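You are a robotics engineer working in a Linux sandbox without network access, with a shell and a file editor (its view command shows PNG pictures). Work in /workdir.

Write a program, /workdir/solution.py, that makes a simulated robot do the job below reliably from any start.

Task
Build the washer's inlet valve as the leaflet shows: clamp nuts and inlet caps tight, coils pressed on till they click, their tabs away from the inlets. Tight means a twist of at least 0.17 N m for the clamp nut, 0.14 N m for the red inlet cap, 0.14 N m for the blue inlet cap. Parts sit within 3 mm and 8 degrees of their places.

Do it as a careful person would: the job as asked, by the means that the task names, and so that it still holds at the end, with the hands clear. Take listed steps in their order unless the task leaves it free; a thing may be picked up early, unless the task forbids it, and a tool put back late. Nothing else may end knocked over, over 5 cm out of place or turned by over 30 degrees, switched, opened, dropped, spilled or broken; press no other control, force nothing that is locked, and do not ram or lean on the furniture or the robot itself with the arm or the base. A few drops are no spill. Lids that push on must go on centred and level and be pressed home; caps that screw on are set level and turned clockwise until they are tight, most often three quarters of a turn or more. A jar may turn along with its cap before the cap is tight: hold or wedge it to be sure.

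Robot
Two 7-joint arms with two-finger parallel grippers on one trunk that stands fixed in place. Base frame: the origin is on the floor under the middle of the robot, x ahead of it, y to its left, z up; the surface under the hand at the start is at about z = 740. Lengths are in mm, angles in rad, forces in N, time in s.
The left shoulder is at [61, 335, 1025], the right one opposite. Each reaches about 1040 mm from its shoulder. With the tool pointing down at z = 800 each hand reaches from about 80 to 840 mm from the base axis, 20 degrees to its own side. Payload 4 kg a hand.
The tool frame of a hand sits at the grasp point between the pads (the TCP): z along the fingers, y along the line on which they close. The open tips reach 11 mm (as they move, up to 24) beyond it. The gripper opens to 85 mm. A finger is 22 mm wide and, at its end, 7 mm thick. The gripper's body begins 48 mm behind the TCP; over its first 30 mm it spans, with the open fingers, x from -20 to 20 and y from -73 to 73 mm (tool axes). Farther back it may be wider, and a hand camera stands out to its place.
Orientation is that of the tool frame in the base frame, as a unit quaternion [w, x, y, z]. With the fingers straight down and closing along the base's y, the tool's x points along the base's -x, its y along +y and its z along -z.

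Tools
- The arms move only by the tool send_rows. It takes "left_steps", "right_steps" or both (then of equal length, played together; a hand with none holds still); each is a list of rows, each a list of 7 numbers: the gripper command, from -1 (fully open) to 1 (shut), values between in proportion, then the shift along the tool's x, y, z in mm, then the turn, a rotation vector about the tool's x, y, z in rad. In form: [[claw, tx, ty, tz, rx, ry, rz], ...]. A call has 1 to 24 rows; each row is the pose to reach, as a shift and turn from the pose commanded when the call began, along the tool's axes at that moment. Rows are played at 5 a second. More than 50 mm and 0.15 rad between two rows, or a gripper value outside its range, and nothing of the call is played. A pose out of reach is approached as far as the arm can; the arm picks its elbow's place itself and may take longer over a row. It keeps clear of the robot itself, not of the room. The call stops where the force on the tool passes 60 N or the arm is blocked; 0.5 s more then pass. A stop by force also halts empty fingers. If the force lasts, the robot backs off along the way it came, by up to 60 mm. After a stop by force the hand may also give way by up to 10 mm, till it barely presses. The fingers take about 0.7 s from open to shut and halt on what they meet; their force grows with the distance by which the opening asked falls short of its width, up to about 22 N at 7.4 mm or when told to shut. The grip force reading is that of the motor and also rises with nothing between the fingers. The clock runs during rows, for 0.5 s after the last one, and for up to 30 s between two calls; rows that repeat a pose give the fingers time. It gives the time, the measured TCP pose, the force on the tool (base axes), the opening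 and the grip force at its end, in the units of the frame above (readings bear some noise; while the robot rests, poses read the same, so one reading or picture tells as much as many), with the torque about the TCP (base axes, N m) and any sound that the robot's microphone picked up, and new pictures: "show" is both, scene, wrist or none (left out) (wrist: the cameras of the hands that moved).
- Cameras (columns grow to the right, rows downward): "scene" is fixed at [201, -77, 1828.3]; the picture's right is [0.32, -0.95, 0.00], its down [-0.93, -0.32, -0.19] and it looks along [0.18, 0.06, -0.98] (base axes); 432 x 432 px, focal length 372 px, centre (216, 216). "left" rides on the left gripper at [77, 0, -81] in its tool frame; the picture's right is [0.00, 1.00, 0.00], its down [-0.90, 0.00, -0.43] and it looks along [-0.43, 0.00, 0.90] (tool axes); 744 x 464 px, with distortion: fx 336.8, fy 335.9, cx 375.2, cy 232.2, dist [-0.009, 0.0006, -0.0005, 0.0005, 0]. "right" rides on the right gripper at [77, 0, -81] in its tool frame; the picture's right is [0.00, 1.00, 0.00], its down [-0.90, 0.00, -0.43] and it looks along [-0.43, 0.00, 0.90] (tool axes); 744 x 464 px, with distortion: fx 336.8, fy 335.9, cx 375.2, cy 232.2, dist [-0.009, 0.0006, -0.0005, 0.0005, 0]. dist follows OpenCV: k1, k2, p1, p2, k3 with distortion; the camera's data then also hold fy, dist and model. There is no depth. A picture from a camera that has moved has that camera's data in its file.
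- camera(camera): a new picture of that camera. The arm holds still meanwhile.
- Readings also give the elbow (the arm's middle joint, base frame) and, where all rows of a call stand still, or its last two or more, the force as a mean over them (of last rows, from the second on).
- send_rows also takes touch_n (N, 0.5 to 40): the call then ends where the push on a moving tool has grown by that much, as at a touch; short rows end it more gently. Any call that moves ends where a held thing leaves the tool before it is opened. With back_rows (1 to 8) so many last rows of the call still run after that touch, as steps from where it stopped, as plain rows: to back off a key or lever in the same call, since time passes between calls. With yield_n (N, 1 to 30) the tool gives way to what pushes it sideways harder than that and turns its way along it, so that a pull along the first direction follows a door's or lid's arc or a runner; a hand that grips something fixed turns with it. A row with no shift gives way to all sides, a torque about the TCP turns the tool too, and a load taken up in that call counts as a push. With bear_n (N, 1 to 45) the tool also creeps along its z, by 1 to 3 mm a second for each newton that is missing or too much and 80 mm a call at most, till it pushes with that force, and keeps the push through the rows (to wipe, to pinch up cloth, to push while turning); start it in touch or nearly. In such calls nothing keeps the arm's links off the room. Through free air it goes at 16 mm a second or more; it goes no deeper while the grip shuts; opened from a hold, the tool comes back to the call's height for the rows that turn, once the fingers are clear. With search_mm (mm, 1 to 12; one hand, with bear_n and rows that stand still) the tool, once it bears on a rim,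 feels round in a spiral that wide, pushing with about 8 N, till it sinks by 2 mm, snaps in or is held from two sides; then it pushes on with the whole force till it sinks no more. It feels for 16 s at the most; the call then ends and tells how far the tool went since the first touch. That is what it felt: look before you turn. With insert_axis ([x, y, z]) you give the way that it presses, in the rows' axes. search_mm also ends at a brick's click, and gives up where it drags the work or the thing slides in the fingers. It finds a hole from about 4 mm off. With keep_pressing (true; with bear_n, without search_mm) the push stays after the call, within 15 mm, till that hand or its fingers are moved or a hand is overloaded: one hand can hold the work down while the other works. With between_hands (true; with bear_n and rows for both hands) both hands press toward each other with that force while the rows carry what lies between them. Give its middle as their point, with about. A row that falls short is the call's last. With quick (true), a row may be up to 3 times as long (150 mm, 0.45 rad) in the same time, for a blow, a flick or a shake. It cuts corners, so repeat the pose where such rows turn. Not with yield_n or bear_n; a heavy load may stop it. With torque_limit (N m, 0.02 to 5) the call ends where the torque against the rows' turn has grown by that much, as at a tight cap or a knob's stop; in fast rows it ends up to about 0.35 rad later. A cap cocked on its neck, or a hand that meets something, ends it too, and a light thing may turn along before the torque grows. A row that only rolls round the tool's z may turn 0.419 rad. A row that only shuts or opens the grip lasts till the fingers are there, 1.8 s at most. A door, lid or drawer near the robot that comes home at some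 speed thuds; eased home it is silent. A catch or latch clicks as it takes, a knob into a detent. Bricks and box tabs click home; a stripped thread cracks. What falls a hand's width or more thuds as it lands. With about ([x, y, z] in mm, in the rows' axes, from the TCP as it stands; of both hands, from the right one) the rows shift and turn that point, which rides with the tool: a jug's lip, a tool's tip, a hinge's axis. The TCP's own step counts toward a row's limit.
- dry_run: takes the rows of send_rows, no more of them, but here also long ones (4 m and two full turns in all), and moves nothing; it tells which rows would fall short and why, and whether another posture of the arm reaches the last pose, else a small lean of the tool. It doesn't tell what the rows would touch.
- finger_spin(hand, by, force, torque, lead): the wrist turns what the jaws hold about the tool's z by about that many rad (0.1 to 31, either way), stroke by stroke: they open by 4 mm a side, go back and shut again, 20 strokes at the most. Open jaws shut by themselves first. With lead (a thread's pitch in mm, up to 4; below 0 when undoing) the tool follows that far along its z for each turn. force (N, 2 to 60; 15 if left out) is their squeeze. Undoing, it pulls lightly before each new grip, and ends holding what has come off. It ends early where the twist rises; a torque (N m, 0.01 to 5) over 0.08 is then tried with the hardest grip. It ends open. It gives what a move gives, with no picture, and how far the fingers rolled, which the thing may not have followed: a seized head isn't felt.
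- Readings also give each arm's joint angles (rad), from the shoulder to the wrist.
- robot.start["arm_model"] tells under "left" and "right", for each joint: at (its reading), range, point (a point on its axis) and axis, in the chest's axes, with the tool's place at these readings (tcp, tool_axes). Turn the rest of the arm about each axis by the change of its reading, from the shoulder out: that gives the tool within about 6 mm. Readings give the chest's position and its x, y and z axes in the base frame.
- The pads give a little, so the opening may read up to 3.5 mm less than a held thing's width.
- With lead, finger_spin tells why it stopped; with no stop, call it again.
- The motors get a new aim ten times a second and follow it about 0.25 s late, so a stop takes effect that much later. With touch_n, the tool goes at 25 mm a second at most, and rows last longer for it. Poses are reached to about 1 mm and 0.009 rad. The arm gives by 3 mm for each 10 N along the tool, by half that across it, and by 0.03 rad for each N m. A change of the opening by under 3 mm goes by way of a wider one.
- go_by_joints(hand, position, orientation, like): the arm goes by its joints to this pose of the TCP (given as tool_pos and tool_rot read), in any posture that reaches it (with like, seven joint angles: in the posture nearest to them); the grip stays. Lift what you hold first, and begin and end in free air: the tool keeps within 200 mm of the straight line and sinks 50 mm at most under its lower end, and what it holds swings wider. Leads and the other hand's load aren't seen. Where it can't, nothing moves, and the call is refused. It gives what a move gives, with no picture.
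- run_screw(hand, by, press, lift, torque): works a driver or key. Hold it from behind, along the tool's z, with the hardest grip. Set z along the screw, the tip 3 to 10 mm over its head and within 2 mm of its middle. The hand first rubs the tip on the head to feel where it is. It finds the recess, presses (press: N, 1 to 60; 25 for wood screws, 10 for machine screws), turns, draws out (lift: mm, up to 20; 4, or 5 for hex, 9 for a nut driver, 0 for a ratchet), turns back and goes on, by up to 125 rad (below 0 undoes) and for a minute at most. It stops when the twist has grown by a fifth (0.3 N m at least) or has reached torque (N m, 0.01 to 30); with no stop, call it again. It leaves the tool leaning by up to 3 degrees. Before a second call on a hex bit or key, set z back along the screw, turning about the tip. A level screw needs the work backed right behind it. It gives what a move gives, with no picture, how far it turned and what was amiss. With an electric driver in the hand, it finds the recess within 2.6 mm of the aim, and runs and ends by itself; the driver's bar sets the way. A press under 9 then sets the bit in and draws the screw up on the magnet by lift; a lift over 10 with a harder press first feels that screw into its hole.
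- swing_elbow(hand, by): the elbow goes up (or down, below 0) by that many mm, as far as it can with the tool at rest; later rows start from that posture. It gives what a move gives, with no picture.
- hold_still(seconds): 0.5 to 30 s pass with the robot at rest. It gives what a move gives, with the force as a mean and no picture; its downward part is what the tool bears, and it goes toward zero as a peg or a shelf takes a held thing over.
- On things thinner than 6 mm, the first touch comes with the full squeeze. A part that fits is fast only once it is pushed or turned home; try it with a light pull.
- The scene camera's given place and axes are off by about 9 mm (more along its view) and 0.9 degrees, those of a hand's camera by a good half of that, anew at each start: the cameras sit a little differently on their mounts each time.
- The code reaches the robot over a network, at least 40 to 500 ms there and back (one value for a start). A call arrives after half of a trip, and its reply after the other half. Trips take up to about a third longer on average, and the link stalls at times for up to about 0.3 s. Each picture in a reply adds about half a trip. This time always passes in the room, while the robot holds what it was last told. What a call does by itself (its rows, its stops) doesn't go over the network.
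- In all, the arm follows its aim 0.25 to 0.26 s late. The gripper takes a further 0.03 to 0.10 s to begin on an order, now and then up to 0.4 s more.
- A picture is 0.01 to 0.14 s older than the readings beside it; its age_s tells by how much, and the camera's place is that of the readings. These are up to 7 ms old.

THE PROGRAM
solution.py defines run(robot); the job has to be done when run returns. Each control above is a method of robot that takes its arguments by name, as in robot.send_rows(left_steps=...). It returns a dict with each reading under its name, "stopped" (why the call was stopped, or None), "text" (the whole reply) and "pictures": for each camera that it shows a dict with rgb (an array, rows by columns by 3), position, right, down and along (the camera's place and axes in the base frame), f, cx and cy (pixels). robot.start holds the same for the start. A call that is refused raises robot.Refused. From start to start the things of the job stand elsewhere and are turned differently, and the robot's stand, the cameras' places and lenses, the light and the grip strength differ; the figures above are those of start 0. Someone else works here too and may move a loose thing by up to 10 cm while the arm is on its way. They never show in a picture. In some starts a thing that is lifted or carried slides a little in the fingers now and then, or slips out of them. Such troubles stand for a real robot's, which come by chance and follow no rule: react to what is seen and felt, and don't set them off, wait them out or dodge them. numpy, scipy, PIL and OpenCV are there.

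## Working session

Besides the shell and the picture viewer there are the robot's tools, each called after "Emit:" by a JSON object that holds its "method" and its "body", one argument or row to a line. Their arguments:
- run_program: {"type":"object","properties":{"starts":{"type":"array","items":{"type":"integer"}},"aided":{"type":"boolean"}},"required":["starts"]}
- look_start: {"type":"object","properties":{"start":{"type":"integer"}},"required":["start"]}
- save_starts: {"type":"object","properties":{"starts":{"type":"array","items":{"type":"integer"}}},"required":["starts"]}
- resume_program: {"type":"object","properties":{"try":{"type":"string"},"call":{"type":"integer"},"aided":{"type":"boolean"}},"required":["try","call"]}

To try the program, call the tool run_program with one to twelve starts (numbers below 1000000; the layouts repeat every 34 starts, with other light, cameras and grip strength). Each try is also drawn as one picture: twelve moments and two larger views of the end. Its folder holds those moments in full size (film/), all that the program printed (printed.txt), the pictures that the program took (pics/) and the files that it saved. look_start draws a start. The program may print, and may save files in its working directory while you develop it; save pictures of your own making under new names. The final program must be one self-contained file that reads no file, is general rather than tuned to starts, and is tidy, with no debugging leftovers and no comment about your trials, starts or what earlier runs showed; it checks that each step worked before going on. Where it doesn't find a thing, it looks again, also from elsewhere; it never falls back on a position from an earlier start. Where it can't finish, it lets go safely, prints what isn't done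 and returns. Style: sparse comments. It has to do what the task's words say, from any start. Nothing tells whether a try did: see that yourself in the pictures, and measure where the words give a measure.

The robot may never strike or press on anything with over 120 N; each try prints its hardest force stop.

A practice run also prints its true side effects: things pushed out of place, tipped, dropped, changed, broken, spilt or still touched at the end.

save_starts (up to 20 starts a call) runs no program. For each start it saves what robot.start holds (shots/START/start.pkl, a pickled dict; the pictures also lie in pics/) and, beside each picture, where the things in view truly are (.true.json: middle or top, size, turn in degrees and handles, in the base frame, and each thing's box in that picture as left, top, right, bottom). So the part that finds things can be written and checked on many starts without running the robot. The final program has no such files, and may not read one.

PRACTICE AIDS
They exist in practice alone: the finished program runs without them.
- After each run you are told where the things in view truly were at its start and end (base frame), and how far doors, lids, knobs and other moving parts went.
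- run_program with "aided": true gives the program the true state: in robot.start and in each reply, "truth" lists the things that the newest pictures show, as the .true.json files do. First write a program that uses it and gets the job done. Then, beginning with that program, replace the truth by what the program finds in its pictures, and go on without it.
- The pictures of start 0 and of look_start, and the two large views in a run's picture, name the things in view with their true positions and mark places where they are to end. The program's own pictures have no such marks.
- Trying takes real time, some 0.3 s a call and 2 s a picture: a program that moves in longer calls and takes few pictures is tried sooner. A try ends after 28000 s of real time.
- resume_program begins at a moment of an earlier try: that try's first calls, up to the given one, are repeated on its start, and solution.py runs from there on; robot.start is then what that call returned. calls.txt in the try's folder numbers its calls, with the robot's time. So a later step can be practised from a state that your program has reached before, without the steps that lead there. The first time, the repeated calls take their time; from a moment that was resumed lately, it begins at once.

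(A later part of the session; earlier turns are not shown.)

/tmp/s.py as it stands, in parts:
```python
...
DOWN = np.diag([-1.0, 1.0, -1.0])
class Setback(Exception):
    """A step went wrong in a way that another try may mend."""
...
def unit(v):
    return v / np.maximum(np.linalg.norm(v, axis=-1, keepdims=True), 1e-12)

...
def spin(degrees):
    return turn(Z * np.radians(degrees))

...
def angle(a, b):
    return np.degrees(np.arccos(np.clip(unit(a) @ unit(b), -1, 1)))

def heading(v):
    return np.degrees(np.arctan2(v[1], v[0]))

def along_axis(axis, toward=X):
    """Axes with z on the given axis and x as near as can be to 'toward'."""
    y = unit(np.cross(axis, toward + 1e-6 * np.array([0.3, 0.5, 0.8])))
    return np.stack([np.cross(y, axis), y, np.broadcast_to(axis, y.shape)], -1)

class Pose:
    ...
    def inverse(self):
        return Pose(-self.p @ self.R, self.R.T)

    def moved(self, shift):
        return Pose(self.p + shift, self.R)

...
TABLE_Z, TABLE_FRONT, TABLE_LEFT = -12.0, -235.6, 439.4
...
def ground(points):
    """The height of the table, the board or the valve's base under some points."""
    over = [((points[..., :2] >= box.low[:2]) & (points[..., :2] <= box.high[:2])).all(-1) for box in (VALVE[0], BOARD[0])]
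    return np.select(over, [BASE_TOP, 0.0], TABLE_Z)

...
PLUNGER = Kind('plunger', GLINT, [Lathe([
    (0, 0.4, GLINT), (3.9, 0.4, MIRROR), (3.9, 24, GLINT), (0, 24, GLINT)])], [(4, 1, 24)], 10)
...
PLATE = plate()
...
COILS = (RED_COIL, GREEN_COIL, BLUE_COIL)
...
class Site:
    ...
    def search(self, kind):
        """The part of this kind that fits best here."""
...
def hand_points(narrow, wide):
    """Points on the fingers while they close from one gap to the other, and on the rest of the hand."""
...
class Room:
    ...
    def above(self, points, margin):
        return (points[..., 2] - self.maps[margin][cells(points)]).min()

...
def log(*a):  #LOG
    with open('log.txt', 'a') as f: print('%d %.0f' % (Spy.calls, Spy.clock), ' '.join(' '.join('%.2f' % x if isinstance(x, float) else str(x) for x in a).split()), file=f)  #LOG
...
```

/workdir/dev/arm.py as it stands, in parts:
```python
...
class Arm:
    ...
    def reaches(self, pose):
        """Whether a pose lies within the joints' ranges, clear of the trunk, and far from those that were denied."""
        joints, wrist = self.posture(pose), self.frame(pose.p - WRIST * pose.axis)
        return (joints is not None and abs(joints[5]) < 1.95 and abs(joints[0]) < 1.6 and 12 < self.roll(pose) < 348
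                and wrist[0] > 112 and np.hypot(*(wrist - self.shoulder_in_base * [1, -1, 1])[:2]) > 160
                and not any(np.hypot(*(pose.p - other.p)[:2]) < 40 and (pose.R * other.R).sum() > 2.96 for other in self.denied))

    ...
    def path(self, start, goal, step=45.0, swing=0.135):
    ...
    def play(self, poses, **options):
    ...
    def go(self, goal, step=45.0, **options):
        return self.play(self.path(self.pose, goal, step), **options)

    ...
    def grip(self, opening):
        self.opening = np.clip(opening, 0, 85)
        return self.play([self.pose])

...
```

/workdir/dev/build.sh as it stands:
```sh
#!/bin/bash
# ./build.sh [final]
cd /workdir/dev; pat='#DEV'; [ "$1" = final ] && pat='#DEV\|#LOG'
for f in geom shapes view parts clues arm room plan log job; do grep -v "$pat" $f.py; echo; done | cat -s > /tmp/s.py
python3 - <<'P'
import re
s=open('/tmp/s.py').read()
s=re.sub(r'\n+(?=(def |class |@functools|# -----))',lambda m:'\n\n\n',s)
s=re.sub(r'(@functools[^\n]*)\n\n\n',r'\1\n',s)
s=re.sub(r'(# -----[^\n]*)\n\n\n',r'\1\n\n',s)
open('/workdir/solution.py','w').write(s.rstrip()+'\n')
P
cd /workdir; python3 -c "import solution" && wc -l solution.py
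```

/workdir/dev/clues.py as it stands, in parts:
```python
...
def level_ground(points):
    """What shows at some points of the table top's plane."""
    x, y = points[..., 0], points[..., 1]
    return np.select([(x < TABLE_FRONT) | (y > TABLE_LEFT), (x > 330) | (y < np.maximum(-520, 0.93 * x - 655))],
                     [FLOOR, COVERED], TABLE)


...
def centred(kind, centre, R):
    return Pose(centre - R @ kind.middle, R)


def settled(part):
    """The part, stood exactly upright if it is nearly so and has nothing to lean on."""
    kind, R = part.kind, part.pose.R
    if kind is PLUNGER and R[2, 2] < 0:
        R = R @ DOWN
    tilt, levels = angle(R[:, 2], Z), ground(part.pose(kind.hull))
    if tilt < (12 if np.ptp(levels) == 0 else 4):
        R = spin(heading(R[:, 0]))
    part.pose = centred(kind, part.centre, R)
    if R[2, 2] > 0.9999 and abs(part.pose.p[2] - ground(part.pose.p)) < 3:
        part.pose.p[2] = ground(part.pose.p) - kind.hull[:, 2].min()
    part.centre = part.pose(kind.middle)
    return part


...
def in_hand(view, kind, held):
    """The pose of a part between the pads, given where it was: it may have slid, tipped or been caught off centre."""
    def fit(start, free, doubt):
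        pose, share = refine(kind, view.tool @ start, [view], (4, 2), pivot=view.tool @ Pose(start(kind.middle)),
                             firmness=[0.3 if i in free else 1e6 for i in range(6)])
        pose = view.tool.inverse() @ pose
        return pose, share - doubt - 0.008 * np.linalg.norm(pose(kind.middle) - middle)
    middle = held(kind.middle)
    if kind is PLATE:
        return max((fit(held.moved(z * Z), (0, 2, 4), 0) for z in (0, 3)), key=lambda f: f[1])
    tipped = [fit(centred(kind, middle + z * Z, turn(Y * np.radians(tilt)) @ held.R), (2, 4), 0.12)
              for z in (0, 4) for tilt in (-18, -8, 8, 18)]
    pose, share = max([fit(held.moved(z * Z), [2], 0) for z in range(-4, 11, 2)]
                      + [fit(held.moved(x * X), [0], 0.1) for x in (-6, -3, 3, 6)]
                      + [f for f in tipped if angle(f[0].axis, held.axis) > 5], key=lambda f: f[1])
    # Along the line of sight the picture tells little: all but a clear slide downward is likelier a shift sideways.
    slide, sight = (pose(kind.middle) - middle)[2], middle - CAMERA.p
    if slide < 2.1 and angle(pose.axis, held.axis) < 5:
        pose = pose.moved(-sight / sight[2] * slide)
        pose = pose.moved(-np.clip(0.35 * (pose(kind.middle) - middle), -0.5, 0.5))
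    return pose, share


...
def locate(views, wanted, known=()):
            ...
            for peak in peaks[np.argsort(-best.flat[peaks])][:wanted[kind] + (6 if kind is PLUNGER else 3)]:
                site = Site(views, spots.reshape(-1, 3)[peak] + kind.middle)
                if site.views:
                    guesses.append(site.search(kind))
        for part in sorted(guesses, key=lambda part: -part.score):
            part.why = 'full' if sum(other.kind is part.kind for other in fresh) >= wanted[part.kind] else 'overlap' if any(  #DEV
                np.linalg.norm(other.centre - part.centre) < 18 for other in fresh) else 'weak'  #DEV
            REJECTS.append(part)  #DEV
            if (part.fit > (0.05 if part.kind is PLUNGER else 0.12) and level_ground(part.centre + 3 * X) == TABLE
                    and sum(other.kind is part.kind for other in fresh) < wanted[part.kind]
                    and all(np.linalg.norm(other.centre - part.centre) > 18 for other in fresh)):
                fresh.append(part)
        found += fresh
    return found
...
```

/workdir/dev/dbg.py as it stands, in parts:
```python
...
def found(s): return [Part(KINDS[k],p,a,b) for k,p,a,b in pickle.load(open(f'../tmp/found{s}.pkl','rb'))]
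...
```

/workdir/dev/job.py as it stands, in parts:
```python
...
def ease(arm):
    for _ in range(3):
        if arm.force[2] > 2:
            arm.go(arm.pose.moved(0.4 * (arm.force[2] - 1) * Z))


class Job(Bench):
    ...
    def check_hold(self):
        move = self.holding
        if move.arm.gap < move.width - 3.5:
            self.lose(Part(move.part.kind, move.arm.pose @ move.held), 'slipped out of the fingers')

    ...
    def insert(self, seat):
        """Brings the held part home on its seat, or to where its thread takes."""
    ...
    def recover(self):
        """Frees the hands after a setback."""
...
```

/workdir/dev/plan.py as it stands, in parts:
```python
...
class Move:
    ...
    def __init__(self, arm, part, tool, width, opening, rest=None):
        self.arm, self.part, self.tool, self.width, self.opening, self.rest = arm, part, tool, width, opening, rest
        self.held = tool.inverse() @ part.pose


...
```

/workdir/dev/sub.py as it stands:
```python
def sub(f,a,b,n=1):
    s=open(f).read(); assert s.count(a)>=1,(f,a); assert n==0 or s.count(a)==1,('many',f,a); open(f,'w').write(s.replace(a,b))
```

```bash
cd /workdir/dev && sed -n 1,290p job.py
```

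```text
from plan import *  #DEV


# ---------------------------------------------------------------- the work place

MAT_HEIGHT = 752.0


class Bench:
    """The two arms, what they know of the table, and how they get about and look at it."""

    def __init__(self, robot):
        self.robot, self.arms = robot, [Arm(robot, name) for name in ('left', 'right')]
        self.loose, self.fitted, self.bumps, self.letdowns, self.surveys = [], [], [], [], 0
        self.leaflet, self.fixed = None, fixed_heights(None)

    def others(self, part=None):
        return [other for other in self.loose + self.fitted if other is not part]

    def room(self, without=None):
        heights = self.fixed.copy()
        for part in self.others(without):
            stamp(heights, part.kind.solids, part.pose, part.kind.radius + part.kind.middle[2] + 2)
        for spot in self.bumps:
            stamp(heights, [Box((-25, 25), (-25, 25), (0, 30), WHITE)], Pose(spot), 30)
        return Room(heights)

    def park(self, arm):
        goal = Pose(arm.frame.local([340, arm.side * 470, 1060]), facing(arm.side * 90))
        if np.linalg.norm(arm.pose.p - goal.p) > 25:
            route = self.room().route(arm, goal)
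            if not route:
                arm.go(arm.pose.moved(Z * max(0, 200 - arm.pose.p[2])), 20)
            arm.play(route or arm.path(arm.pose, goal))
        arm.straighten()

    def travel(self, arm, goals, load=()):
        """Takes an arm to the first of some poses that it finds a way to, and gives that one."""
        self.park(self.arms[arm is self.arms[0]])
        if arm.winding() > 1.1 and not load:
            log('unwind', arm.name, arm.joints, arm.posture(arm.pose))  #LOG
            self.park(arm)
        room = self.room()
        for goal in itertools.islice(goals, 12):
            route = room.route(arm, goal, load)
            if route:
                stop = arm.play(route)['stopped']
                if stop or np.linalg.norm(arm.pose.p - goal.p) > 20:
                    raise Setback(stop or 'the arm fell short')
                return goal
            arm.denied.append(goal)
        raise Setback('the arm found no way there')

    def look_from(self, arm, goals):
        self.travel(arm, goals)
        return study(arm.look(), self.leaflet)

    def find_valve(self):
        """Finds the valve roughly and parks the arms. Gives each arm's last wide view."""
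        views = [arm.look(self.robot.start['pictures'][arm.name]) for arm in self.arms]
        for x, y, pitch in ((440, 170, 5), (520, 230, 0), (400, 130, 12), (None,) * 3):
            frame, score = find_valve(views, MAT_HEIGHT)
            log('valve', frame.p, score)  #LOG
            if score > 0.25:
                break
            if x is None:
                raise Setback('the valve is not to be seen')
            for arm in self.arms:
                arm.go(Pose((x, arm.side * y, 1060), facing(0, pitch)))
            views = [arm.look() for arm in self.arms]
        for arm in self.arms:
            arm.reframe(frame)
            arm.go(Pose(arm.frame.local([340, arm.side * 470, 1060]), facing(arm.side * 90)))
            arm.straighten()
        return views

    def calibrate(self, arm):
        """Looks at the valve from four sides, to learn where exactly it stands and how the camera sits."""
        views = arm.first_views
        for distance in (215, 245, 200):
            poses = viewpoints(arm, self.room(), 25 * Z, [distance])
            for roll, pitch in ((50, -5), (130, 15), (220, -5), (300, 15)):
                self.travel(arm, sorted(poses, key=lambda pose: abs(arm.roll(pose) - roll) + abs(
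                    np.degrees(np.arcsin(-pose.R[2, 0])) - pitch)))
                views.append(arm.look())
            change, mount, fit = calibrate([arm.situate(view) for view in views], arm.mount, True)
            log('calibrate', arm.name, change.p, CAMERA.local(mount.p), fit)  #LOG
            if fit > 0.45:
                arm.reframe(change)
                arm.mount = mount
                return
        raise Setback('the valve does not look as it should')

    def sharpen(self, arm, views):
        """Corrects the calibration with views from all over the table."""
        change, mount, fit = calibrate([arm.situate(view) for view in arm.first_views + views], arm.mount, False)
        log('sharpen', arm.name, change.p, heading(change.R[:, 0]), arm.mount.local(mount.p), fit)  #LOG
        if fit > 0.45:
            arm.reframe(change)
            arm.mount, arm.first_views = mount, []

    def get_bearings(self):
        views = self.find_valve()
        for arm in self.arms:
            self.calibrate(arm)
        for x in (-140, -60, -190, None):
            leaflet, score = find_leaflet([arm.situate(view) for arm, view in zip(self.arms, views)])
            log('leaflet', leaflet.p, heading(leaflet.R[:, 0]), score)  #LOG
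            if score > 0.35 or x is None:
                break
            views = []
            for arm in self.arms:
                self.travel(arm, [Pose((x, arm.side * 110, z), facing(0, 8)) for z in (260, 200)])
                views.append(arm.look())
        self.leaflet, self.fixed = leaflet, fixed_heights(leaflet if score > 0.3 else None)

    def survey(self):
        """Looks over the whole table for the parts that are still loose."""
        views, shift = [], self.surveys * 47 % 105
        for arm in self.arms[::-1]:
            arm.opening, arm.denied, room, seen = 85, [], self.room(), []
            for k in range(12):
                x, y = (60, -150, -45)[(k + self.surveys) % 3] - shift / 3, arm.side * (40 * k - 25)
                poses = [Pose((x - back, y, 225 + rise), facing(arm.side * 90, pitch)) @ Pose(-CAMERA.p)
                         for back in (0, 40, -40, 90) for rise in (0, 50) for pitch in (-15, 0, 15)]
                try:
                    self.travel(arm, (pose for pose in poses if arm.reaches(pose) and room.headroom(pose, 85) > 14))
                    seen.append(arm.look())
                except Setback:
                    continue
            if arm.first_views:
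                self.sharpen(arm, seen)
            views += [study(arm.situate(view), self.leaflet) for view in seen]
        # What has let the hand down twice at one spot may be no part at all, and is passed over once.
        mirages = [a for a, b in itertools.combinations(self.letdowns, 2) if np.linalg.norm(a.centre - b.centre) < 25]
        self.surveys, self.letdowns = self.surveys + 1, []
        wanted = {kind: sum(seat.kind is kind for seat in SEATS[len(self.fitted):]) for kind in KINDS}
        self.loose = [settled(part) for part in locate(views, wanted, self.fitted + mirages)]
        log('survey', len(views), len(self.loose), 'of', sum(wanted.values()), 'MB', resource.getrusage(0).ru_maxrss // 1000)  #LOG
        dump('survey', views, loose=self.loose, fitted=self.fitted, leaflet=self.leaflet)  #LOG

    def nearest_arm(self, spot):
        return min(self.arms, key=lambda arm: np.linalg.norm(spot - arm.shoulder))

    def side_view(self, arm, spot, eyes, distances=(175, 205)):
        """A close view of a spot from a side that none of the given eyes has."""
        def cost(pose):
            eye = pose(CAMERA.p) - spot
            apart = min([angle(eye, other - spot) for other in eyes] + [50])
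            return (abs(angle(eye, Z) - 40) / 10 - apart / 5 + np.linalg.norm(eye) / 30 + arm.effort(pose)
                    + abs(arm.roll(pose) - arm.roll(arm.pose)) / 90)
        return self.look_from(arm, sorted(viewpoints(arm, self.room(), spot, distances), key=cost))

    def measure(self, part, views):
        """Replaces a loose part by what close views show of it; None if the last of them shows it gone."""
        kind, views = part.kind, [covered(view, self.others(part)) for view in views]
        size = (150, 208) if kind is PLATE else ()
        site, last = Site(views, part.centre, *size), Site(views[-1:], part.centre, *size)
        if not last.views:
            return None
        if kind is PLATE:
            found = site.judge(kind, centred(kind, *site.polish(kind, part.centre, part.pose.R, (1, 1, 1, 0.4, 2, 0.4))[1:]))
        else:
            found = site.search(kind)
        still = last.judge(kind, found.pose, ()).fit
        log('measure', tell(found), 'last', still, 'shift', found.centre - part.centre, true(self.arms[0], kind, found.pose))  #LOG
        dump('measure', views, part=part, found=found, others=self.others(part), leaflet=self.leaflet)  #LOG
        if min(found.fit, 1.5 * still) < (0.1 if kind is PLUNGER else 0.2):
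            return None
        self.loose[self.loose.index(part)] = settled(found)
        return found

    def seek(self, kind, spot):
        """Looks around a spot for a part that has gone astray."""
        arm, views = self.nearest_arm(spot), []
        arm.opening = 85
        for _ in range(3):
            views.append(self.side_view(arm, spot, [view.pose.p for view in views], (250, 290)))
        found = [settled(part) for part in locate(views, {kind: 1}, self.others())]
        log('seek', *map(tell, found))  #LOG
        dump('seek', views, kind=kind, others=self.others(), leaflet=self.leaflet)  #LOG
        self.loose += found


# ---------------------------------------------------------------- the job

def squared(kind, held):
    """A part's pose in the hand as the closed pads force it."""
    a = held.R[:, 0] if kind is PLATE else held.axis
    b = np.sign(a[1]) * Y if kind is PLATE else unit(a * [1, 0, 1])
    return centred(kind, held(kind.middle) * [1, 0, 1], turn(np.cross(a, b)) @ held.R)


def lower(arm, tool, entry):
    """Lowers the tool toward a pose, slowly from the height of entry, till it touches. Gives the height that is left."""
    arm.settle(Pose((*tool.p[:2], arm.pose.p[2]), tool.R))
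    if not arm.go(tool.moved((entry + 4) * Z), 4, touch_n=3)['stopped']:
        arm.settle(tool.moved((entry + 4) * Z))
        arm.go(tool.moved(-5 * Z), 1.5, touch_n=3)
    return arm.pose.p[2] - tool.p[2]


def press(arm, tool, force, **options):
    """Presses down for as long as the tool sinks. Gives the height that is left to a pose."""
    for _ in range(5):
        before = arm.pose.p[2]
        arm.play([arm.pose] * 6, bear_n=force, **options)
        left = arm.pose.p[2] - tool.p[2]
        log('press', force, options, arm.pose.p - tool.p, 'F', arm.force, arm.heard)  #LOG
        if left < 1.2 or before - arm.pose.p[2] < 1.5 or 'snap' in arm.heard:
            break
    return left


def push_home(arm, kind, tool):
    """Presses the held part the rest of its way, feeling for the hole if it stays on a rim. Tells if it is home."""
    if kind not in COILS:
        return press(arm, tool, 5) < 1.5 or press(arm, tool, 6, search_mm=2.5) < 2.4
    if 'snap' not in arm.heard and press(arm, tool, 5) > 8:
        press(arm, tool, 7, search_mm=2.5)
    for force in (10, 15):
        if 'snap' not in arm.heard and arm.pose.p[2] < tool.p[2] + 8:
            press(arm, tool, force)
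    return 'snap' in arm.heard


def ease(arm):
    for _ in range(3):
        if arm.force[2] > 2:
            arm.go(arm.pose.moved(0.4 * (arm.force[2] - 1) * Z))


class Job(Bench):
    """Fits the parts one after the other, and mends what goes wrong on the way."""

    def __init__(self, robot):
        super().__init__(robot)
        self.holding, self.astray, self.at_seat = None, None, False
        self.troubles = Setback, robot.Refused, ValueError, IndexError

    def hover(self, move):
        room = self.room()
        poses = [move.tool.moved(height * way_up(move.tool)) for height in range(55, 140, 8)]
        return next((pose for pose in poses if room.headroom(pose, move.opening) > 14), poses[-1])

    def approach(self, part, seat):
        """Looks at a part from several sides, ending over it. Gives it as seen, and the move that takes it."""
        views, arm = [], None
        for _ in range(5):
            move = best_move(self.arms, self.room(part), part, seat)
            hover = move and self.hover(move)
            if not move and views or move and move.arm is arm and np.linalg.norm(
                    hover.p - arm.pose.p) < 15 and np.linalg.norm(turn_between(hover.R, arm.pose.R)) < 0.3:
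                return part, move
            arm = move.arm if move else self.nearest_arm(part.centre)
            arm.opening = 85
            sure = move and angle(part.pose.axis, Z) < 1 and (part.lead > 25 or part.kind in (PLATE, PLUNGER))
            while len(views) < (1 if sure else 2):
                eyes = [view.pose.p for view in views] + ([hover(CAMERA.p)] if move else [])
                views.append(self.side_view(arm, part.centre, eyes, (250, 280) if part.kind is PLATE else (175, 205)))
            if move:
                arm.opening = move.opening
                views.append(self.look_from(arm, [hover]))
            part = self.measure(part, views) or self.lose(part, 'is no longer where it was seen')
        raise Setback(f'there is no steady view of the {part.kind.name}')

    def lose(self, part, why):
        self.loose, self.holding, self.astray = [other for other in self.loose if other is not part], None, part
        self.letdowns.append(part)
        raise Setback(f'the {part.kind.name} {why}')

    def grasp(self, move, lift=24):
        arm, part, up = move.arm, move.part, way_up(move.tool)
        arm.opening = move.opening
        arm.go(self.hover(move), 10)
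        for height, step in ((28, 5), (0, 3)):
            if arm.go(move.tool.moved(height * up), step, touch_n=4)['stopped']:
                if np.linalg.norm(arm.pose.p - move.tool.p) > 1.5:
                    self.lose(part, 'is not clear for the fingers')
                arm.go(arm.pose.moved(up))
        if np.linalg.norm(arm.pose.p - move.tool.p) > 4:
            arm.denied.append(move.tool)
            raise Setback('the arm fell short')
        arm.grip(0)
        log('grasp', arm.name, 'gap', arm.gap, 'of', move.width, 'err', arm.pose.p - move.tool.p, 'lean %.0f' % angle(arm.pose.axis, -Z), 'F', arm.force, 'rest', move.rest)  #LOG
        if abs(arm.gap - move.width) > 3.5:
            arm.grip(move.opening)
            self.lose(part, 'was not caught as meant')
        move.held = squared(part.kind, arm.pose.inverse() @ part.pose)
        self.loose, self.holding = [other for other in self.loose if other is not part], move
```

```bash
cd /workdir/dev && sed -n 290,560p job.py
```

```text
        self.loose, self.holding = [other for other in self.loose if other is not part], move
        arm.go(arm.pose.moved(lift * up), 6)
        self.check_hold()

    def check_hold(self):
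        move = self.holding
        if move.arm.gap < move.width - 3.5:
            self.lose(Part(move.part.kind, move.arm.pose @ move.held), 'slipped out of the fingers')

    def carry(self, goals):
        """Takes the held part to one of some poses, and looks there how it sits in the fingers."""
        move = self.holding
        arm, kind = move.arm, move.part.kind
        goal = self.travel(arm, goals, [move.held(kind.skin[::3])])
        view = arm.look()
        self.check_hold()
        held, share = in_hand(view, kind, move.held)
        log('held', kind.name, 'share', share, 'shift', held(kind.middle) - move.held(kind.middle), np.degrees(turn_between(move.held.R, held.R)), 'gap', arm.gap, true(arm, kind, view.tool @ held))  #LOG
        dump('held', [view], kind=kind, held=move.held, frame=arm.frame, fitted=self.fitted)  #LOG
        if share > 0.3:
            move.held = held
        if kind in COILS and move.rest is None:
            yaw = tab_turn(view, view.tool @ move.held)
            log('tab', yaw)  #LOG
            if yaw is None:
                raise Setback(f'the tab of the {kind.name} is not where it should be')
            move.held = move.held @ Pose(R=spin(yaw))
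        return goal

    def let_go(self, arm, opening):
        ease(arm)
        if opening > arm.gap + 2:
            arm.grip(opening)
        self.holding = None
        arm.go(arm.pose.moved(60 * way_up(arm.pose)), 6)

    def set_down(self, seat=None):
        """Puts the held part on a free spot of the mat."""
        move = self.holding
        arm, kind = move.arm, move.part.kind
        move.rest, self.at_seat = move.rest or 0, False
        over = self.carry(tool.moved(62 * Z) for tool in good_rests(self.arms, self.room(), move, seat))
        spot = Pose(over(move.held(kind.middle)) * [1, 1, 0], spin(heading(over.R[:, 1]) - 90))
        left = lower(arm, spot @ resting(kind, move.held, move.rest), 4)
        log('set down', kind.name, 'left', left, (arm.pose @ move.held).p)  #LOG
        self.check_hold()
        if left > 7:
            self.bumps.append(spot.p)
            raise Setback('something is in the way on the mat')
        self.loose.append(settled(Part(kind, arm.pose.moved(-left * Z) @ move.held, fit=1.0)))
        self.let_go(arm, breadth(kind, move.held) + 9)

    def make_way(self, part):
        """Moves a neighbour aside that may be in the fingers' way."""
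        def apart(other):
            return np.linalg.norm(part.pose(part.kind.skin) - other.centre, axis=1).min()
        for other in sorted((other for other in self.loose if other is not part and apart(other) < 70), key=apart)[:2]:
            move = self.approach(other, None)[1]
            if move:
                self.grasp(move)
                return self.set_down()
        self.lose(part, 'gives the fingers no hold')

    def fetch(self, seat):
        """Takes a loose part for a seat from above, standing it on its foot first if need be."""
        if self.astray:
            part, self.astray = self.astray, None
            self.seek(part.kind, part.centre * [1, 1, 0])
        if not any(part.kind is seat.kind for part in self.loose):
            self.survey()
        for _ in range(8):
            parts = [part for part in self.loose if part.kind is seat.kind]
            if not parts:
                raise Setback(f'no {seat.kind.name} is to be seen')
            part, move = self.approach(min(parts, key=lambda part: (
                np.linalg.norm(part.centre - seat.centre) + 2 * angle(part.pose.axis, Z) - 2000 * min(part.fit, 0.2))), seat)
            if not move:
                self.make_way(part)
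                continue
            self.grasp(move)
            if move.rest is None:
                return
            self.set_down(seat)
        raise Setback(f'the {seat.kind.name} does not stay on its foot')

    def insert(self, seat):
        """Brings the held part home on its seat, or to where its thread takes."""
        move = self.holding
        arm, kind, room = move.arm, seat.kind, self.room()
        aim = seat.pose.moved(THREADS[kind][1] * Z) if kind in THREADS else seat.pose
        entry = max(0, -room.above(aim(kind.skin), 4))
        rise = max(entry + 14, 14 - room.above(aim(kind.skin), 16))
        goals = [tool.moved(aim.p - seat.pose.p + rise * Z) for _, tool in seat_tools(arm, room, seat, move.held, move.width)]
        self.at_seat = True
        for each in self.arms:
            each.heard = ''
        for _ in range(3):
            goals = [self.carry(goals)]
            yaw = heading((arm.pose @ move.held).R[:, 0])
            yaw = yaw if kind.turned else 180 * round(yaw / 180) if kind is PLATE else 0
            tool = aim @ Pose(R=spin(yaw)) @ move.held.inverse()
            lower(arm, tool, entry)
            log('touch', kind.name, arm.pose.p - tool.p, 'entry', entry, 'F', arm.force, arm.heard)  #LOG
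            self.check_hold()
            home = push_home(arm, kind, tool)
            self.check_hold()
            if home:
                return
            arm.go(arm.pose.moved((tool.p[2] + rise - arm.pose.p[2]) * Z), 3)
        raise Setback(f'the {kind.name} does not go home')

    def screw(self, seat, height):
        """Turns the held nut or cap down from this height, and undoes it if it jams early. Tells if it is tight."""
        arm, width, (lead, _, torque) = self.holding.arm, self.holding.width, THREADS[seat.kind]
        home = seat.pose(top_holds(seat.kind)[0][1].p)
        needed, total, self.holding = 2 * np.pi * max(height, 0.1) / lead, 0.0, None

        def square_up():
            arm.settle(Pose(home + height * max(0, 1 - total / needed) * Z, facing(lean_and_yaw(arm.pose.R)[1])))
        if angle(arm.pose.axis, -Z) > 2.5:
            ease(arm)
            arm.grip(width + 10)
            square_up()
        for by in [2.5] + [14] * 9:
            rolled, stop = arm.twist(by, lead, force=15, torque=torque + 0.07)
            total += rolled
            log('spin', arm.pose.p - home, rolled, 'total', total, arm.gap, arm.force)  #LOG
            slipped = re.search(r'about ([\d.]*\d) N m', stop)
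            if 'torque asked for' in stop or slipped and float(slipped[1]) > torque + 0.03:
                jammed = (needed - total) * lead / (2 * np.pi) > 2
                while jammed and total > -3 and arm.gap > width + 3:
                    total -= max(2, arm.twist(-total - 4, -lead, force=25)[0])
                return not jammed
            if total > 1.5 * needed + 10:
                break
            square_up()
        return False

    def looks_home(self, arm, seat):
        kind, view = seat.kind, arm.look()
        screens = [(VALVE, Pose())] + [(part.kind.solids, part.pose) for part in self.fitted]
        pose, share = refine(kind, seat.pose, [view], (4, 3, 2), screens, firmness=(1, 1, 1e3, 30, 30, 1e6))
        log('verify', kind.name, 'share', share, pose.p - seat.pose.p, tab_turn(view, pose) if kind in COILS else '', true(arm, kind, seat.pose))  #LOG
        dump('verify', [view], seat=seat, frame=arm.frame, fitted=self.fitted)  #LOG
        if kind in COILS and abs(tab_turn(view, pose) or 0) > 8:
            print(f'The {kind.name} has clicked home with its tab askew.')
        return share > (0.75 if kind in (PLUNGER, GUIDE, SCREEN) else 0.58) and np.linalg.norm(pose.p - seat.pose.p) < 2

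    def feel(self, seat):
        """Feels with shut fingers how far over its seat a part stands; None if it is not there."""
        kind = seat.kind
        aside = (24 if kind is PLATE else 18 if kind in COILS else 0) * (Y if seat.centre[1] < 0 else -Y)
        dome = 1.0 if kind in (PLUNGER, GUIDE, SCREEN) else 0.0
        tool = Pose(seat.pose(2 * kind.middle) + aside + (dome + tip_reach(0)) * Z, facing(180))
        arm = min(self.arms, key=lambda arm: (not arm.reaches(tool), np.linalg.norm(arm.pose.p - tool.p)))
        arm.opening = 0
        self.travel(arm, [tool.moved(50 * Z)])
        arm.grip(0)
        excess = lower(arm, tool, 8)
        log('feel', kind.name, excess)  #LOG
        arm.go(tool.moved(60 * Z), 10)
        return excess if excess > -2.2 else None

    def retake(self, seat, height, lift):
        """Takes hold of a part that was left over its seat."""
        part = Part(seat.kind, seat.pose.moved(height * Z))
        move = direct_move(self.arms, self.room(), part, seat) or self.lose(part, 'gives the fingers no hold')
        self.astray, move.arm.opening = None, move.opening
        self.travel(move.arm, [self.hover(move)])
        self.grasp(move, lift)

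    def fit(self, seat):
        """One try at a step of the leaflet, from wherever the last one ended."""
        kind, height = seat.kind, self.feel(seat) if self.at_seat else None
        takes = THREADS[kind][1] if kind in THREADS else 0
        if height is None:
            self.at_seat = False
            self.fetch(seat)
        elif takes and height < takes + 1.8:
            self.retake(seat, height, 0)
            press(self.holding.arm, self.holding.tool, 5)
        elif height > 1.8 or kind in COILS and not any('snap' in arm.heard for arm in self.arms):
            self.retake(seat, height, 24)
            height = None
        else:
            return
        arm, width = self.holding.arm, self.holding.width
        if height is None:
            self.insert(seat)
        tight = not takes or self.screw(seat, takes if height is None else min(height, takes))
        self.let_go(arm, width + 7)
        if not tight:
            self.lose(seat, 'did not get tight')
        if not self.looks_home(arm, seat):
            height = self.feel(seat)
            if height is None or height > 1.8:
                self.lose(seat, 'did not stay on its seat')

    def recover(self):
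        """Frees the hands after a setback."""
        for arm in self.arms:
            if arm.pose.p[2] < 130:
                arm.go(arm.pose.moved(way_up(arm.pose) * min(60, 130 - arm.pose.p[2])), 8)
        with contextlib.suppress(Setback):
            if self.holding:
                self.check_hold()
        if self.holding:
            self.set_down()

    def build(self):
        self.get_bearings()
        self.survey()
        for seat in SEATS:
            log('== seat', len(self.fitted), seat.kind.name)  #LOG
            self.astray, self.at_seat, self.letdowns = None, False, []
            for arm in self.arms:
                arm.denied = []
            for attempt in range(9):
                try:
                    if attempt:
                        self.recover()
                    if attempt in (4, 7):
                        self.survey()
                    self.fit(seat)
                    self.fitted.append(seat)
                    break
                except self.troubles as trouble:
                    log('SETBACK', trouble, '' if isinstance(trouble, Setback) else 'BUG ' + __import__('traceback').format_exc())  #LOG
                    print(f'Setback with the {seat.kind.name}: {trouble}')
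            else:
                return

    def leave(self):
        """Puts down what is still held, and takes both hands away."""
        with contextlib.suppress(*self.troubles):
            self.recover()
        with contextlib.suppress(*self.troubles):
            if self.holding:
                arm = self.holding.arm
                arm.go(arm.pose.moved(-arm.pose.p[2] * Z), 4, touch_n=3)
                self.let_go(arm, arm.gap + 10)
        for arm in self.arms:
            with contextlib.suppress(*self.troubles):
                self.park(arm)


def run(robot):
    robot = Spy(robot)  #LOG
    job = Job(robot)
    try:
        job.build()
    except job.troubles as trouble:
        print(f'Stopped: {trouble}')
    job.leave()
    left = [seat.kind.name for seat in SEATS[len(job.fitted):]]
    print('Not done: ' + ', '.join(left) if left else 'The valve is built.')
    log('end', time.process_time(), 'MB', resource.getrusage(0).ru_maxrss // 1000)  #LOG
```

```bash
cd /workdir && cat runs/016*/log.txt runs/019*/log.txt | grep ' measure ' | python3 -c "
import sys,re
import numpy as np
rows=[]
for l in sys.stdin:
    m=re.search(r'measure (.*?) \[.*fit (\S+) lead \S+ last (\S+) shift \[(.*?)\] TRUE-est \[(.*?)\]',l)
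    if not m: continue
    e=np.linalg.norm(np.array(m[5].split(),float)); rows.append((m[1],float(m[2]),float(m[3]),e))
print(len(rows))
print('present, low:')
for r in sorted(rows,key=lambda r:r[2]):
    if r[3]<9 and min(r[1],1.5*r[2])<0.3: print('  %s fit %.2f last %.2f err %.0f'%r)
print('absent:')
for r in sorted(rows,key=lambda r:-r[2]):
    if r[3]>=9: print('  %s fit %.2f last %.2f err %.0f'%r)
" | cut -c1-60 | paste - - | head -70
```

```text
489	present, low:
  blue coil fit 0.33 last 0.05 err 4	  plunger fit 0.27 last 0.10 err 2
  plunger fit 0.27 last 0.10 err 2	  green coil fit 0.38 last 0.11 err 0
  plunger fit 0.23 last 0.12 err 3	  plunger fit 0.25 last 0.12 err 2
  green coil fit 0.39 last 0.12 err 0	  green coil fit 0.45 last 0.12 err 0
  green coil fit 0.45 last 0.13 err 1	  green coil fit 0.40 last 0.13 err 0
  green coil fit 0.40 last 0.13 err 0	  plunger fit 0.20 last 0.14 err 1
  plunger fit 0.29 last 0.14 err 1	  plunger fit 0.27 last 0.14 err 3
  green coil fit 0.40 last 0.15 err 0	  plunger fit 0.32 last 0.16 err 2
  plunger fit 0.20 last 0.16 err 3	  plunger fit 0.23 last 0.17 err 1
  blue coil fit 0.30 last 0.18 err 6	  plunger fit 0.31 last 0.18 err 1
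  plunger fit 0.28 last 0.19 err 1	  plunger fit 0.29 last 0.19 err 4
  plunger fit 0.25 last 0.20 err 1	  plunger fit 0.17 last 0.22 err 1
  plunger fit 0.28 last 0.23 err 1	  plunger fit 0.22 last 0.23 err 3
  plunger fit 0.22 last 0.24 err 0	  plunger fit 0.22 last 0.26 err 1
  plunger fit 0.22 last 0.31 err 2	  plunger fit 0.23 last 0.34 err 3
  plunger fit 0.28 last 0.35 err 0	  plunger fit 0.28 last 0.36 err 1
absent:	  blue inlet cap fit 0.87 last 0.89 err 234
  blue inlet cap fit 0.86 last 0.88 err 459	  blue inlet cap fit 0.87 last 0.88 err 300
  blue inlet cap fit 0.76 last 0.85 err 235	  blue inlet cap fit 0.85 last 0.84 err 350
  blue inlet cap fit 0.84 last 0.81 err 428	  clamp nut fit 0.77 last 0.79 err 323
  clamp nut fit 0.76 last 0.79 err 230	  clamp nut fit 0.77 last 0.77 err 288
  clamp nut fit 0.75 last 0.77 err 415	  blue inlet cap fit 0.77 last 0.77 err 275
  blue inlet cap fit 0.77 last 0.77 err 409	  clamp nut fit 0.76 last 0.76 err 199
  blue inlet cap fit 0.76 last 0.72 err 332	  clamp nut fit 0.72 last 0.71 err 457
  clamp nut fit 0.73 last 0.71 err 322	  clamp nut fit 0.74 last 0.70 err 424
  clamp nut fit 0.70 last 0.70 err 458	  clamp nut fit 0.70 last 0.69 err 212
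  clamp nut fit 0.67 last 0.69 err 371	  clamp nut fit 0.71 last 0.68 err 382
  clamp nut fit 0.73 last 0.68 err 344	  clamp nut fit 0.64 last 0.67 err 256
  clamp nut fit 0.71 last 0.67 err 288	  clamp nut fit 0.73 last 0.66 err 357
  clamp nut fit 0.66 last 0.65 err 288	  plunger fit 0.62 last 0.58 err 530
  plunger fit 0.62 last 0.57 err 487	  plunger fit 0.56 last 0.57 err 484
  plunger fit 0.58 last 0.56 err 523	  plunger fit 0.57 last 0.55 err 483
  plunger fit 0.61 last 0.55 err 507	  plunger fit 0.50 last 0.54 err 472
  plunger fit 0.54 last 0.54 err 472	  plunger fit 0.53 last 0.54 err 508
  plunger fit 0.55 last 0.53 err 516	  plunger fit 0.51 last 0.52 err 479
  plunger fit 0.58 last 0.52 err 540	  plunger fit 0.57 last 0.52 err 530
  plunger fit 0.58 last 0.50 err 529	  plunger fit 0.57 last 0.50 err 480
  plunger fit 0.51 last 0.49 err 455	  plunger fit 0.50 last 0.49 err 442
  plunger fit 0.53 last 0.48 err 474	  plunger fit 0.52 last 0.46 err 487
  plunger fit 0.48 last 0.45 err 501	  plunger fit 0.47 last 0.43 err 451
  plunger fit 0.50 last 0.41 err 464	  plunger fit 0.48 last 0.39 err 501
  plunger fit 0.36 last 0.38 err 89	  plunger fit 0.02 last 0.37 err 113
  plunger fit 0.37 last 0.37 err 89	  blue coil fit 0.44 last 0.35 err 9
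  plunger fit 0.02 last 0.31 err 117	  blue coil fit 0.47 last 0.29 err 10
  plunger fit 0.20 last 0.20 err 105	  plunger fit 0.17 last 0.17 err 104
  plunger fit 0.14 last 0.08 err 105	  plunger fit 0.39 last -0.00 err 57
  plunger fit 0.39 last -0.00 err 90	  plunger fit -0.20 last -0.14 err 148
  plunger fit -0.20 last -0.22 err 101	  plunger fit -0.19 last -0.24 err 154
  filter screen fit -0.41 last -0.41 err 100	  clamp nut fit -0.60 last -0.58 err 84
  diaphragm fit -0.61 last -0.60 err 80	  red coil fit -0.69 last -0.64 err 47
  red inlet cap fit -0.61 last -0.68 err 102	  plunger guide fit -0.64 last -0.71 err 68
```

```bash
cd /workdir/dev && cat lg.sh seg.sh; ./lg.sh 019_start17 'red coil' 2500 170
```

```text
#!/bin/bash
# lg.sh run pattern [maxbytes] [width]
grep -E -- "$2" /workdir/runs/$1/log.txt | sed 's/\[ /[/g; s/\. / /g; s/\.\]/]/g; s/ \]/]/g; s/-0\([] ]\)/0\1/g; s/; the commanded pose.*one//; s/TRUE-est/T/; s/ None$//' | cut -c1-${4:-150} | head -c ${3:-4000}
#!/bin/bash
# seg.sh run regex before after [width] [nth]
n=$(grep -n -E -- "$2" /workdir/runs/$1/log.txt | sed -n "${6:-1}p" | cut -d: -f1)
sed -n "$((n-$3)),$((n+$4))p" /workdir/runs/$1/log.txt | sed 's/\[ /[/g; s/\. / /g; s/\.\]/]/g; s/ \]/]/g; s/; the commanded pose.*one//; s/TRUE-est/T/; s/ None$//' | cut -c1-${5:-140}
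565 1376 == seat 12 red coil
575 1395 measure red coil [-214.6 -256.6 5.6] tilt 21 sc 981 fit 0.49 lead 80 last 0.47 shift [0.3 -0.2 -0.5] T [-0.4 0.2 0.8] tilt 21
669 1513 SETBACK no red coil is to be seen
745 1617 SETBACK no red coil is to be seen
824 1724 SETBACK no red coil is to be seen
979 1949 SETBACK no red coil is to be seen
1058 2056 SETBACK no red coil is to be seen
1135 2161 SETBACK no red coil is to be seen
1291 2386 SETBACK no red coil is to be seen
1370 2494 SETBACK no red coil is to be seen
```

```bash
cd /workdir/dev && cat > /tmp/e1.py <<'EOF'
import sys; sys.path.insert(0,'/workdir/dev')
from sub import sub
sub('clues.py', '''    """The part, stood exactly upright if it is nearly so and has nothing to lean on."""
    kind, R = part.kind, part.pose.R
    if kind is PLUNGER and R[2, 2] < 0:
        R = R @ DOWN
    tilt, levels = angle(R[:, 2], Z), ground(part.pose(kind.hull))
    if tilt < (12 if np.ptp(levels) == 0 else 4):
        R = spin(heading(R[:, 0]))
    part.pose = centred(kind, part.centre, R)
    if R[2, 2] > 0.9999 and abs(part.pose.p[2] - ground(part.pose.p)) < 3:
        part.pose.p[2] = ground(part.pose.p) - kind.hull[:, 2].min()
    part.centre = part.pose(kind.middle)
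    return part
''', '''    """The part, put squarely on the ground if it is nearly so and has nothing to lean on."""
    kind, R = part.kind, part.pose.R
    if kind is PLUNGER and R[2, 2] < 0:
        R = R @ DOWN
    tilt, level = angle(R[:, 2], Z), np.ptp(ground(part.pose(kind.hull))) == 0
    upright, flat = tilt < (12 if level else 4), kind is PLUNGER and tilt > (70 if level else 80)
    if upright or flat:
        R = spin(heading(R[:, 0])) if upright else along_axis(unit(R[:, 2] * [1, 1, 0]), Z)
    part.pose = centred(kind, part.centre, R)
    gap = part.pose(kind.hull)[:, 2].min() - ground(part.centre)
    if upright and abs(gap) < 3 or flat and abs(gap) < 5:
        part.pose = part.pose.moved(-gap * Z)
    part.centre = part.pose(kind.middle)
    return part
''')
sub('clues.py', "level_ground(part.centre + 3 * X) == TABLE", "level_ground(part.centre + (3 if part.kind in COILS else -3) * X) == TABLE")
sub('clues.py', "for z in range(-4, 11, 2)]", "for z in range(-4, max(11, int(2 * kind.middle[2]) - 16), 2)]")
sub('job.py', "        if min(found.fit, 1.5 * still) < (0.1 if kind is PLUNGER else 0.2):\n",
 "        if min(found.fit, 1.5 * still) < 0.1 if kind is PLUNGER else min(found.fit - 0.2, still) < 0:\n")
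sub('job.py', '''        if left > 7:
            self.bumps.append(spot.p)
''', '''        # The same early touch at two spots tells that the part hangs lower than it seemed.
        if left > 7 and abs(left - move.early) > 2:
            move.early = left
            self.bumps.append(spot.p)
''')
sub('plan.py', "        self.held = tool.inverse() @ part.pose\n", "        self.held, self.early = tool.inverse() @ part.pose, 0.0\n")
sub('job.py', '''        arm.go(arm.pose.moved(lift * up), 6)
        self.check_hold()
''', '''        arm.go(arm.pose.moved(lift * up), 6)
        self.check_hold()
        self.draw_in()

    def draw_in(self):
        """Takes a part away from the table's edge before it is lifted high."""
        move = self.holding
        arm, skin = move.arm, move.held(move.part.kind.skin)
        centre = (arm.pose @ move.held)(move.part.kind.middle)
        inward = centre.clip((TABLE_FRONT + 95, -np.inf, -np.inf), (np.inf, TABLE_LEFT - 95, np.inf)) - centre
        if np.linalg.norm(inward) < 20 or move.part.kind is PLATE:
            return
        room = self.room()
        for share, rise, aside in itertools.product((1, 0.6), (0, 10), (0, 25, -25, 45, -45)):
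            shift = share * spin(aside) @ inward / np.cos(np.radians(aside))
            poses = [arm.pose.moved(rise * Z + k * shift) for k in np.linspace(0, 1, 9)]
            if all(arm.reaches(pose) and room.above(pose(skin), 4) > 4 and room.spare(pose, arm.gap, arm.gap) >= 4
                   for pose in poses):
                log('draw in', centre, shift, rise)  #LOG
                arm.play(poses, touch_n=3)
                return self.check_hold()
''')
sub('job.py', '''            for attempt in range(9):
                try:
                    if attempt:
                        self.recover()
                    if attempt in (4, 7):
''', '''            for attempt in range(14):
                try:
                    if attempt:
                        self.recover()
                    if attempt in (4, 8, 12):
''')
sub('job.py', '''            raise Setback('the arm fell short')
        arm.grip(0)
''', '''            raise Setback('the arm fell short')
        spare = self.room(part).above(move.tool(hand_points(round(move.width), round(move.opening))[0]), 0)
        if part.kind is PLUNGER and move.rest is not None and spare < 4:
            # So thin a thing is held well only with the tips just clear of the ground.
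            if arm.go(move.tool.moved(-(spare + 2) * Z), 0.7, touch_n=2)['stopped']:
                log('ground', spare, arm.pose.p - move.tool.p, arm.force)  #LOG
                ease(arm)
                arm.go(arm.pose.moved(0.7 * Z))
        arm.grip(0)
''')
EOF
python3 /tmp/e1.py && ./build.sh && ./seg.sh 019_start18 'SETBACK' 12 40 170 | head -c 7000
```

```text
2010 solution.py
211 363 press 5 {} [0.4 0.4 -0.8] F [-0.3 0.1 6]
215 368 verify plunger share 0.76 [0.7 -0.1 -0] T [-0.4 0.8 -0] tilt 0
215 368 == seat 4 plunger
221 380 measure plunger [-124.8 384.7 -1.6] tilt 6 sc 111 fit 0.29 lead 1 last 0.14 shift [0.1 -0.7 -1.2] T [-0.3 0.2 1.2] tilt 0
225 388 grasp left gap 8.20 of 8 err [-0.7 -0.1 0.7] lean 0 F [0.6 0.4 0.7] rest
229 395 held plunger share 0.72 shift [-0.3 0 0] [-0 -0 -0] gap 8.20 T [-0.7 0.7 0.3] tilt 0
237 406 touch plunger [0.6 1 3.5] entry 5.90 F [-0.5 -0.8 0.9]
238 408 press 5 {} [-0.4 0.5 -0.1] F [0.3 -1.2 2.2]
242 413 verify plunger share 0.79 [0.1 0.2 0] T [-0.4 0.8 -0] tilt 0
242 413 == seat 5 plunger
254 439 measure plunger [-216 301.6 -7.8] tilt 88 sc 101 fit 0.22 lead 0 last 0.31 shift [-1.1 -1.6 1.7] T [0.8 -1.6 -0.7] tilt 90
258 450 grasp right gap 0.00 of 8.00 err [1.5 1.5 4.1] lean 5 F [0.1 -0.4 4.5] rest 90
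259 452 SETBACK the plunger was not caught as meant
271 473 seek plunger [-214.2 312.2 -9.1] tilt 87 sc 127 fit 0.27 lead 3
284 504 measure plunger [-214.4 307.9 -11.6] tilt 89 sc 110 fit 0.23 lead 1 last 0.34 shift [-0.3 -4.3 -2.4] T [0.3 -0 3.1] tilt 90
292 521 measure plunger guide [-181 345.7 20.8] tilt 0 sc 1169 fit 0.69 lead 1140 last 0.66 shift [-0 -0.2 -0.6] T [-0.2 0.2 0.8] tilt 0
296 532 grasp left gap 12.60 of 13.00 err [0.7 -0.8 1.4] lean 15 F [0.3 -0.4 0.9] rest 0
300 536 held plunger guide share 0.78 shift [-0.4 0 0] [-0 -0 -0] gap 12.60 T [0.3 0 0.9] tilt 0
308 549 set down plunger guide left -0.30 [-126 284.6 -0.3]
316 562 measure plunger [-212.9 310.6 -7.6] tilt 84 sc 90 fit 0.20 lead 2 last 0.16 shift [1.5 2.7 4] T [-1.2 -2.7 -0.9] tilt 90
319 568 measure plunger [-212.9 310.6 -8] tilt 87 sc 98 fit 0.22 lead 3 last 0.23 shift [0.1 -0.1 -0.5] T [-1.3 -2.6 -0.4] tilt 90
323 578 grasp left gap 7.70 of 8.00 err [-1.8 -0.5 -0.1] lean 18 F [0.6 0.9 0] rest 90
326 582 ! send_rows stopped in row 3 (left hand): the held thing left the tool
326 582 SETBACK stopped in row 3 (left hand): the held thing left the tool
337 600 seek plunger [-222.9 316.5 -8.5] tilt 87 sc 98 fit 0.21 lead 2
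347 620 measure plunger [-223.3 313.8 -11.4] tilt 91 sc 127 fit 0.27 lead 0 last 0.14 shift [-0.3 -2.7 -2.9] T [0.1 -1.9 2.9] tilt 90
347 620 SETBACK the plunger gives the fingers no hold
358 640 seek plunger [-223 315.5 -9.4] tilt 88 sc 102 fit 0.22 lead 3
368 660 measure plunger [-223.1 313.8 -11.6] tilt 91 sc 140 fit 0.29 lead 0 last 0.19 shift [-0.1 -1.7 -2.2] T [-0.1 -1.9 3.2] tilt 90
368 660 SETBACK the plunger gives the fingers no hold
445 744 survey 24 14 of 14 MB 299
454 787 seek plunger [-223.5 315.8 -9.5] tilt 88 sc 117 fit 0.25 lead 1
460 801 measure plunger [-68 38.1 9.3] tilt 131 sc 40 fit 0.17 lead 1 last 0.17 shift [-0.1 10 1.6] T [91.8 10.7 48.3] tilt 0
464 812 measure plunger [-68.4 37.6 8] tilt 74 sc 43 fit 0.14 lead 1 last 0.08 shift [-0.4 -0.5 -1.3] T [92.1 11.2 49.6] tilt 0
464 812 SETBACK the plunger gives the fingers no hold
474 829 seek plunger [-236.3 155.2 -0.4] tilt 0 sc 99 fit 0.23 lead 1
484 854 measure plunger [-246.4 159.9 -5.1] tilt 112 sc -76 fit -0.19 lead 3 last -0.24 shift [-10.1 4.7 -4.7] T [23.3 152 -3.4] tilt 90
484 854 SETBACK the plunger is no longer where it was seen
496 878 seek plunger [-66.7 42.8 6.3] tilt 46 sc 54 fit 0.12 lead 1
502 890 measure plunger [-63.6 28.9 11.1] tilt 144 sc -20 fit -0.20 lead 0 last -0.22 shift [3.1 -13.9 4.8] T [87.3 19.9 46.5] tilt 0
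502 890 SETBACK the plunger is no longer where it was seen
579 977 survey 24 14 of 14 MB 340
588 1023 seek plunger [-67.9 40 7.7] tilt 84 sc 28 fit 0.09 lead 6
594 1034 measure plunger [-67.9 33.8 7.9] tilt 52 sc 47 fit 0.20 lead 0 last 0.20 shift [-0.1 -6.2 0.2] T [91.7 15 49.6] tilt 0
594 1034 SETBACK the plunger gives the fingers no hold
604 1050 seek plunger [-235.3 153.8 4.3] tilt 0 sc 93 fit 0.22 lead 1
615 1079 measure plunger [-243.9 165.4 -0.5] tilt 22 sc -75 fit -0.20 lead 1 last -0.14 shift [-8.6 11.6 -4.8] T [20.8 146.5 -7.9] tilt 90
615 1079 SETBACK the plunger is no longer where it was seen
619 1090 end 213.73 MB 340
```

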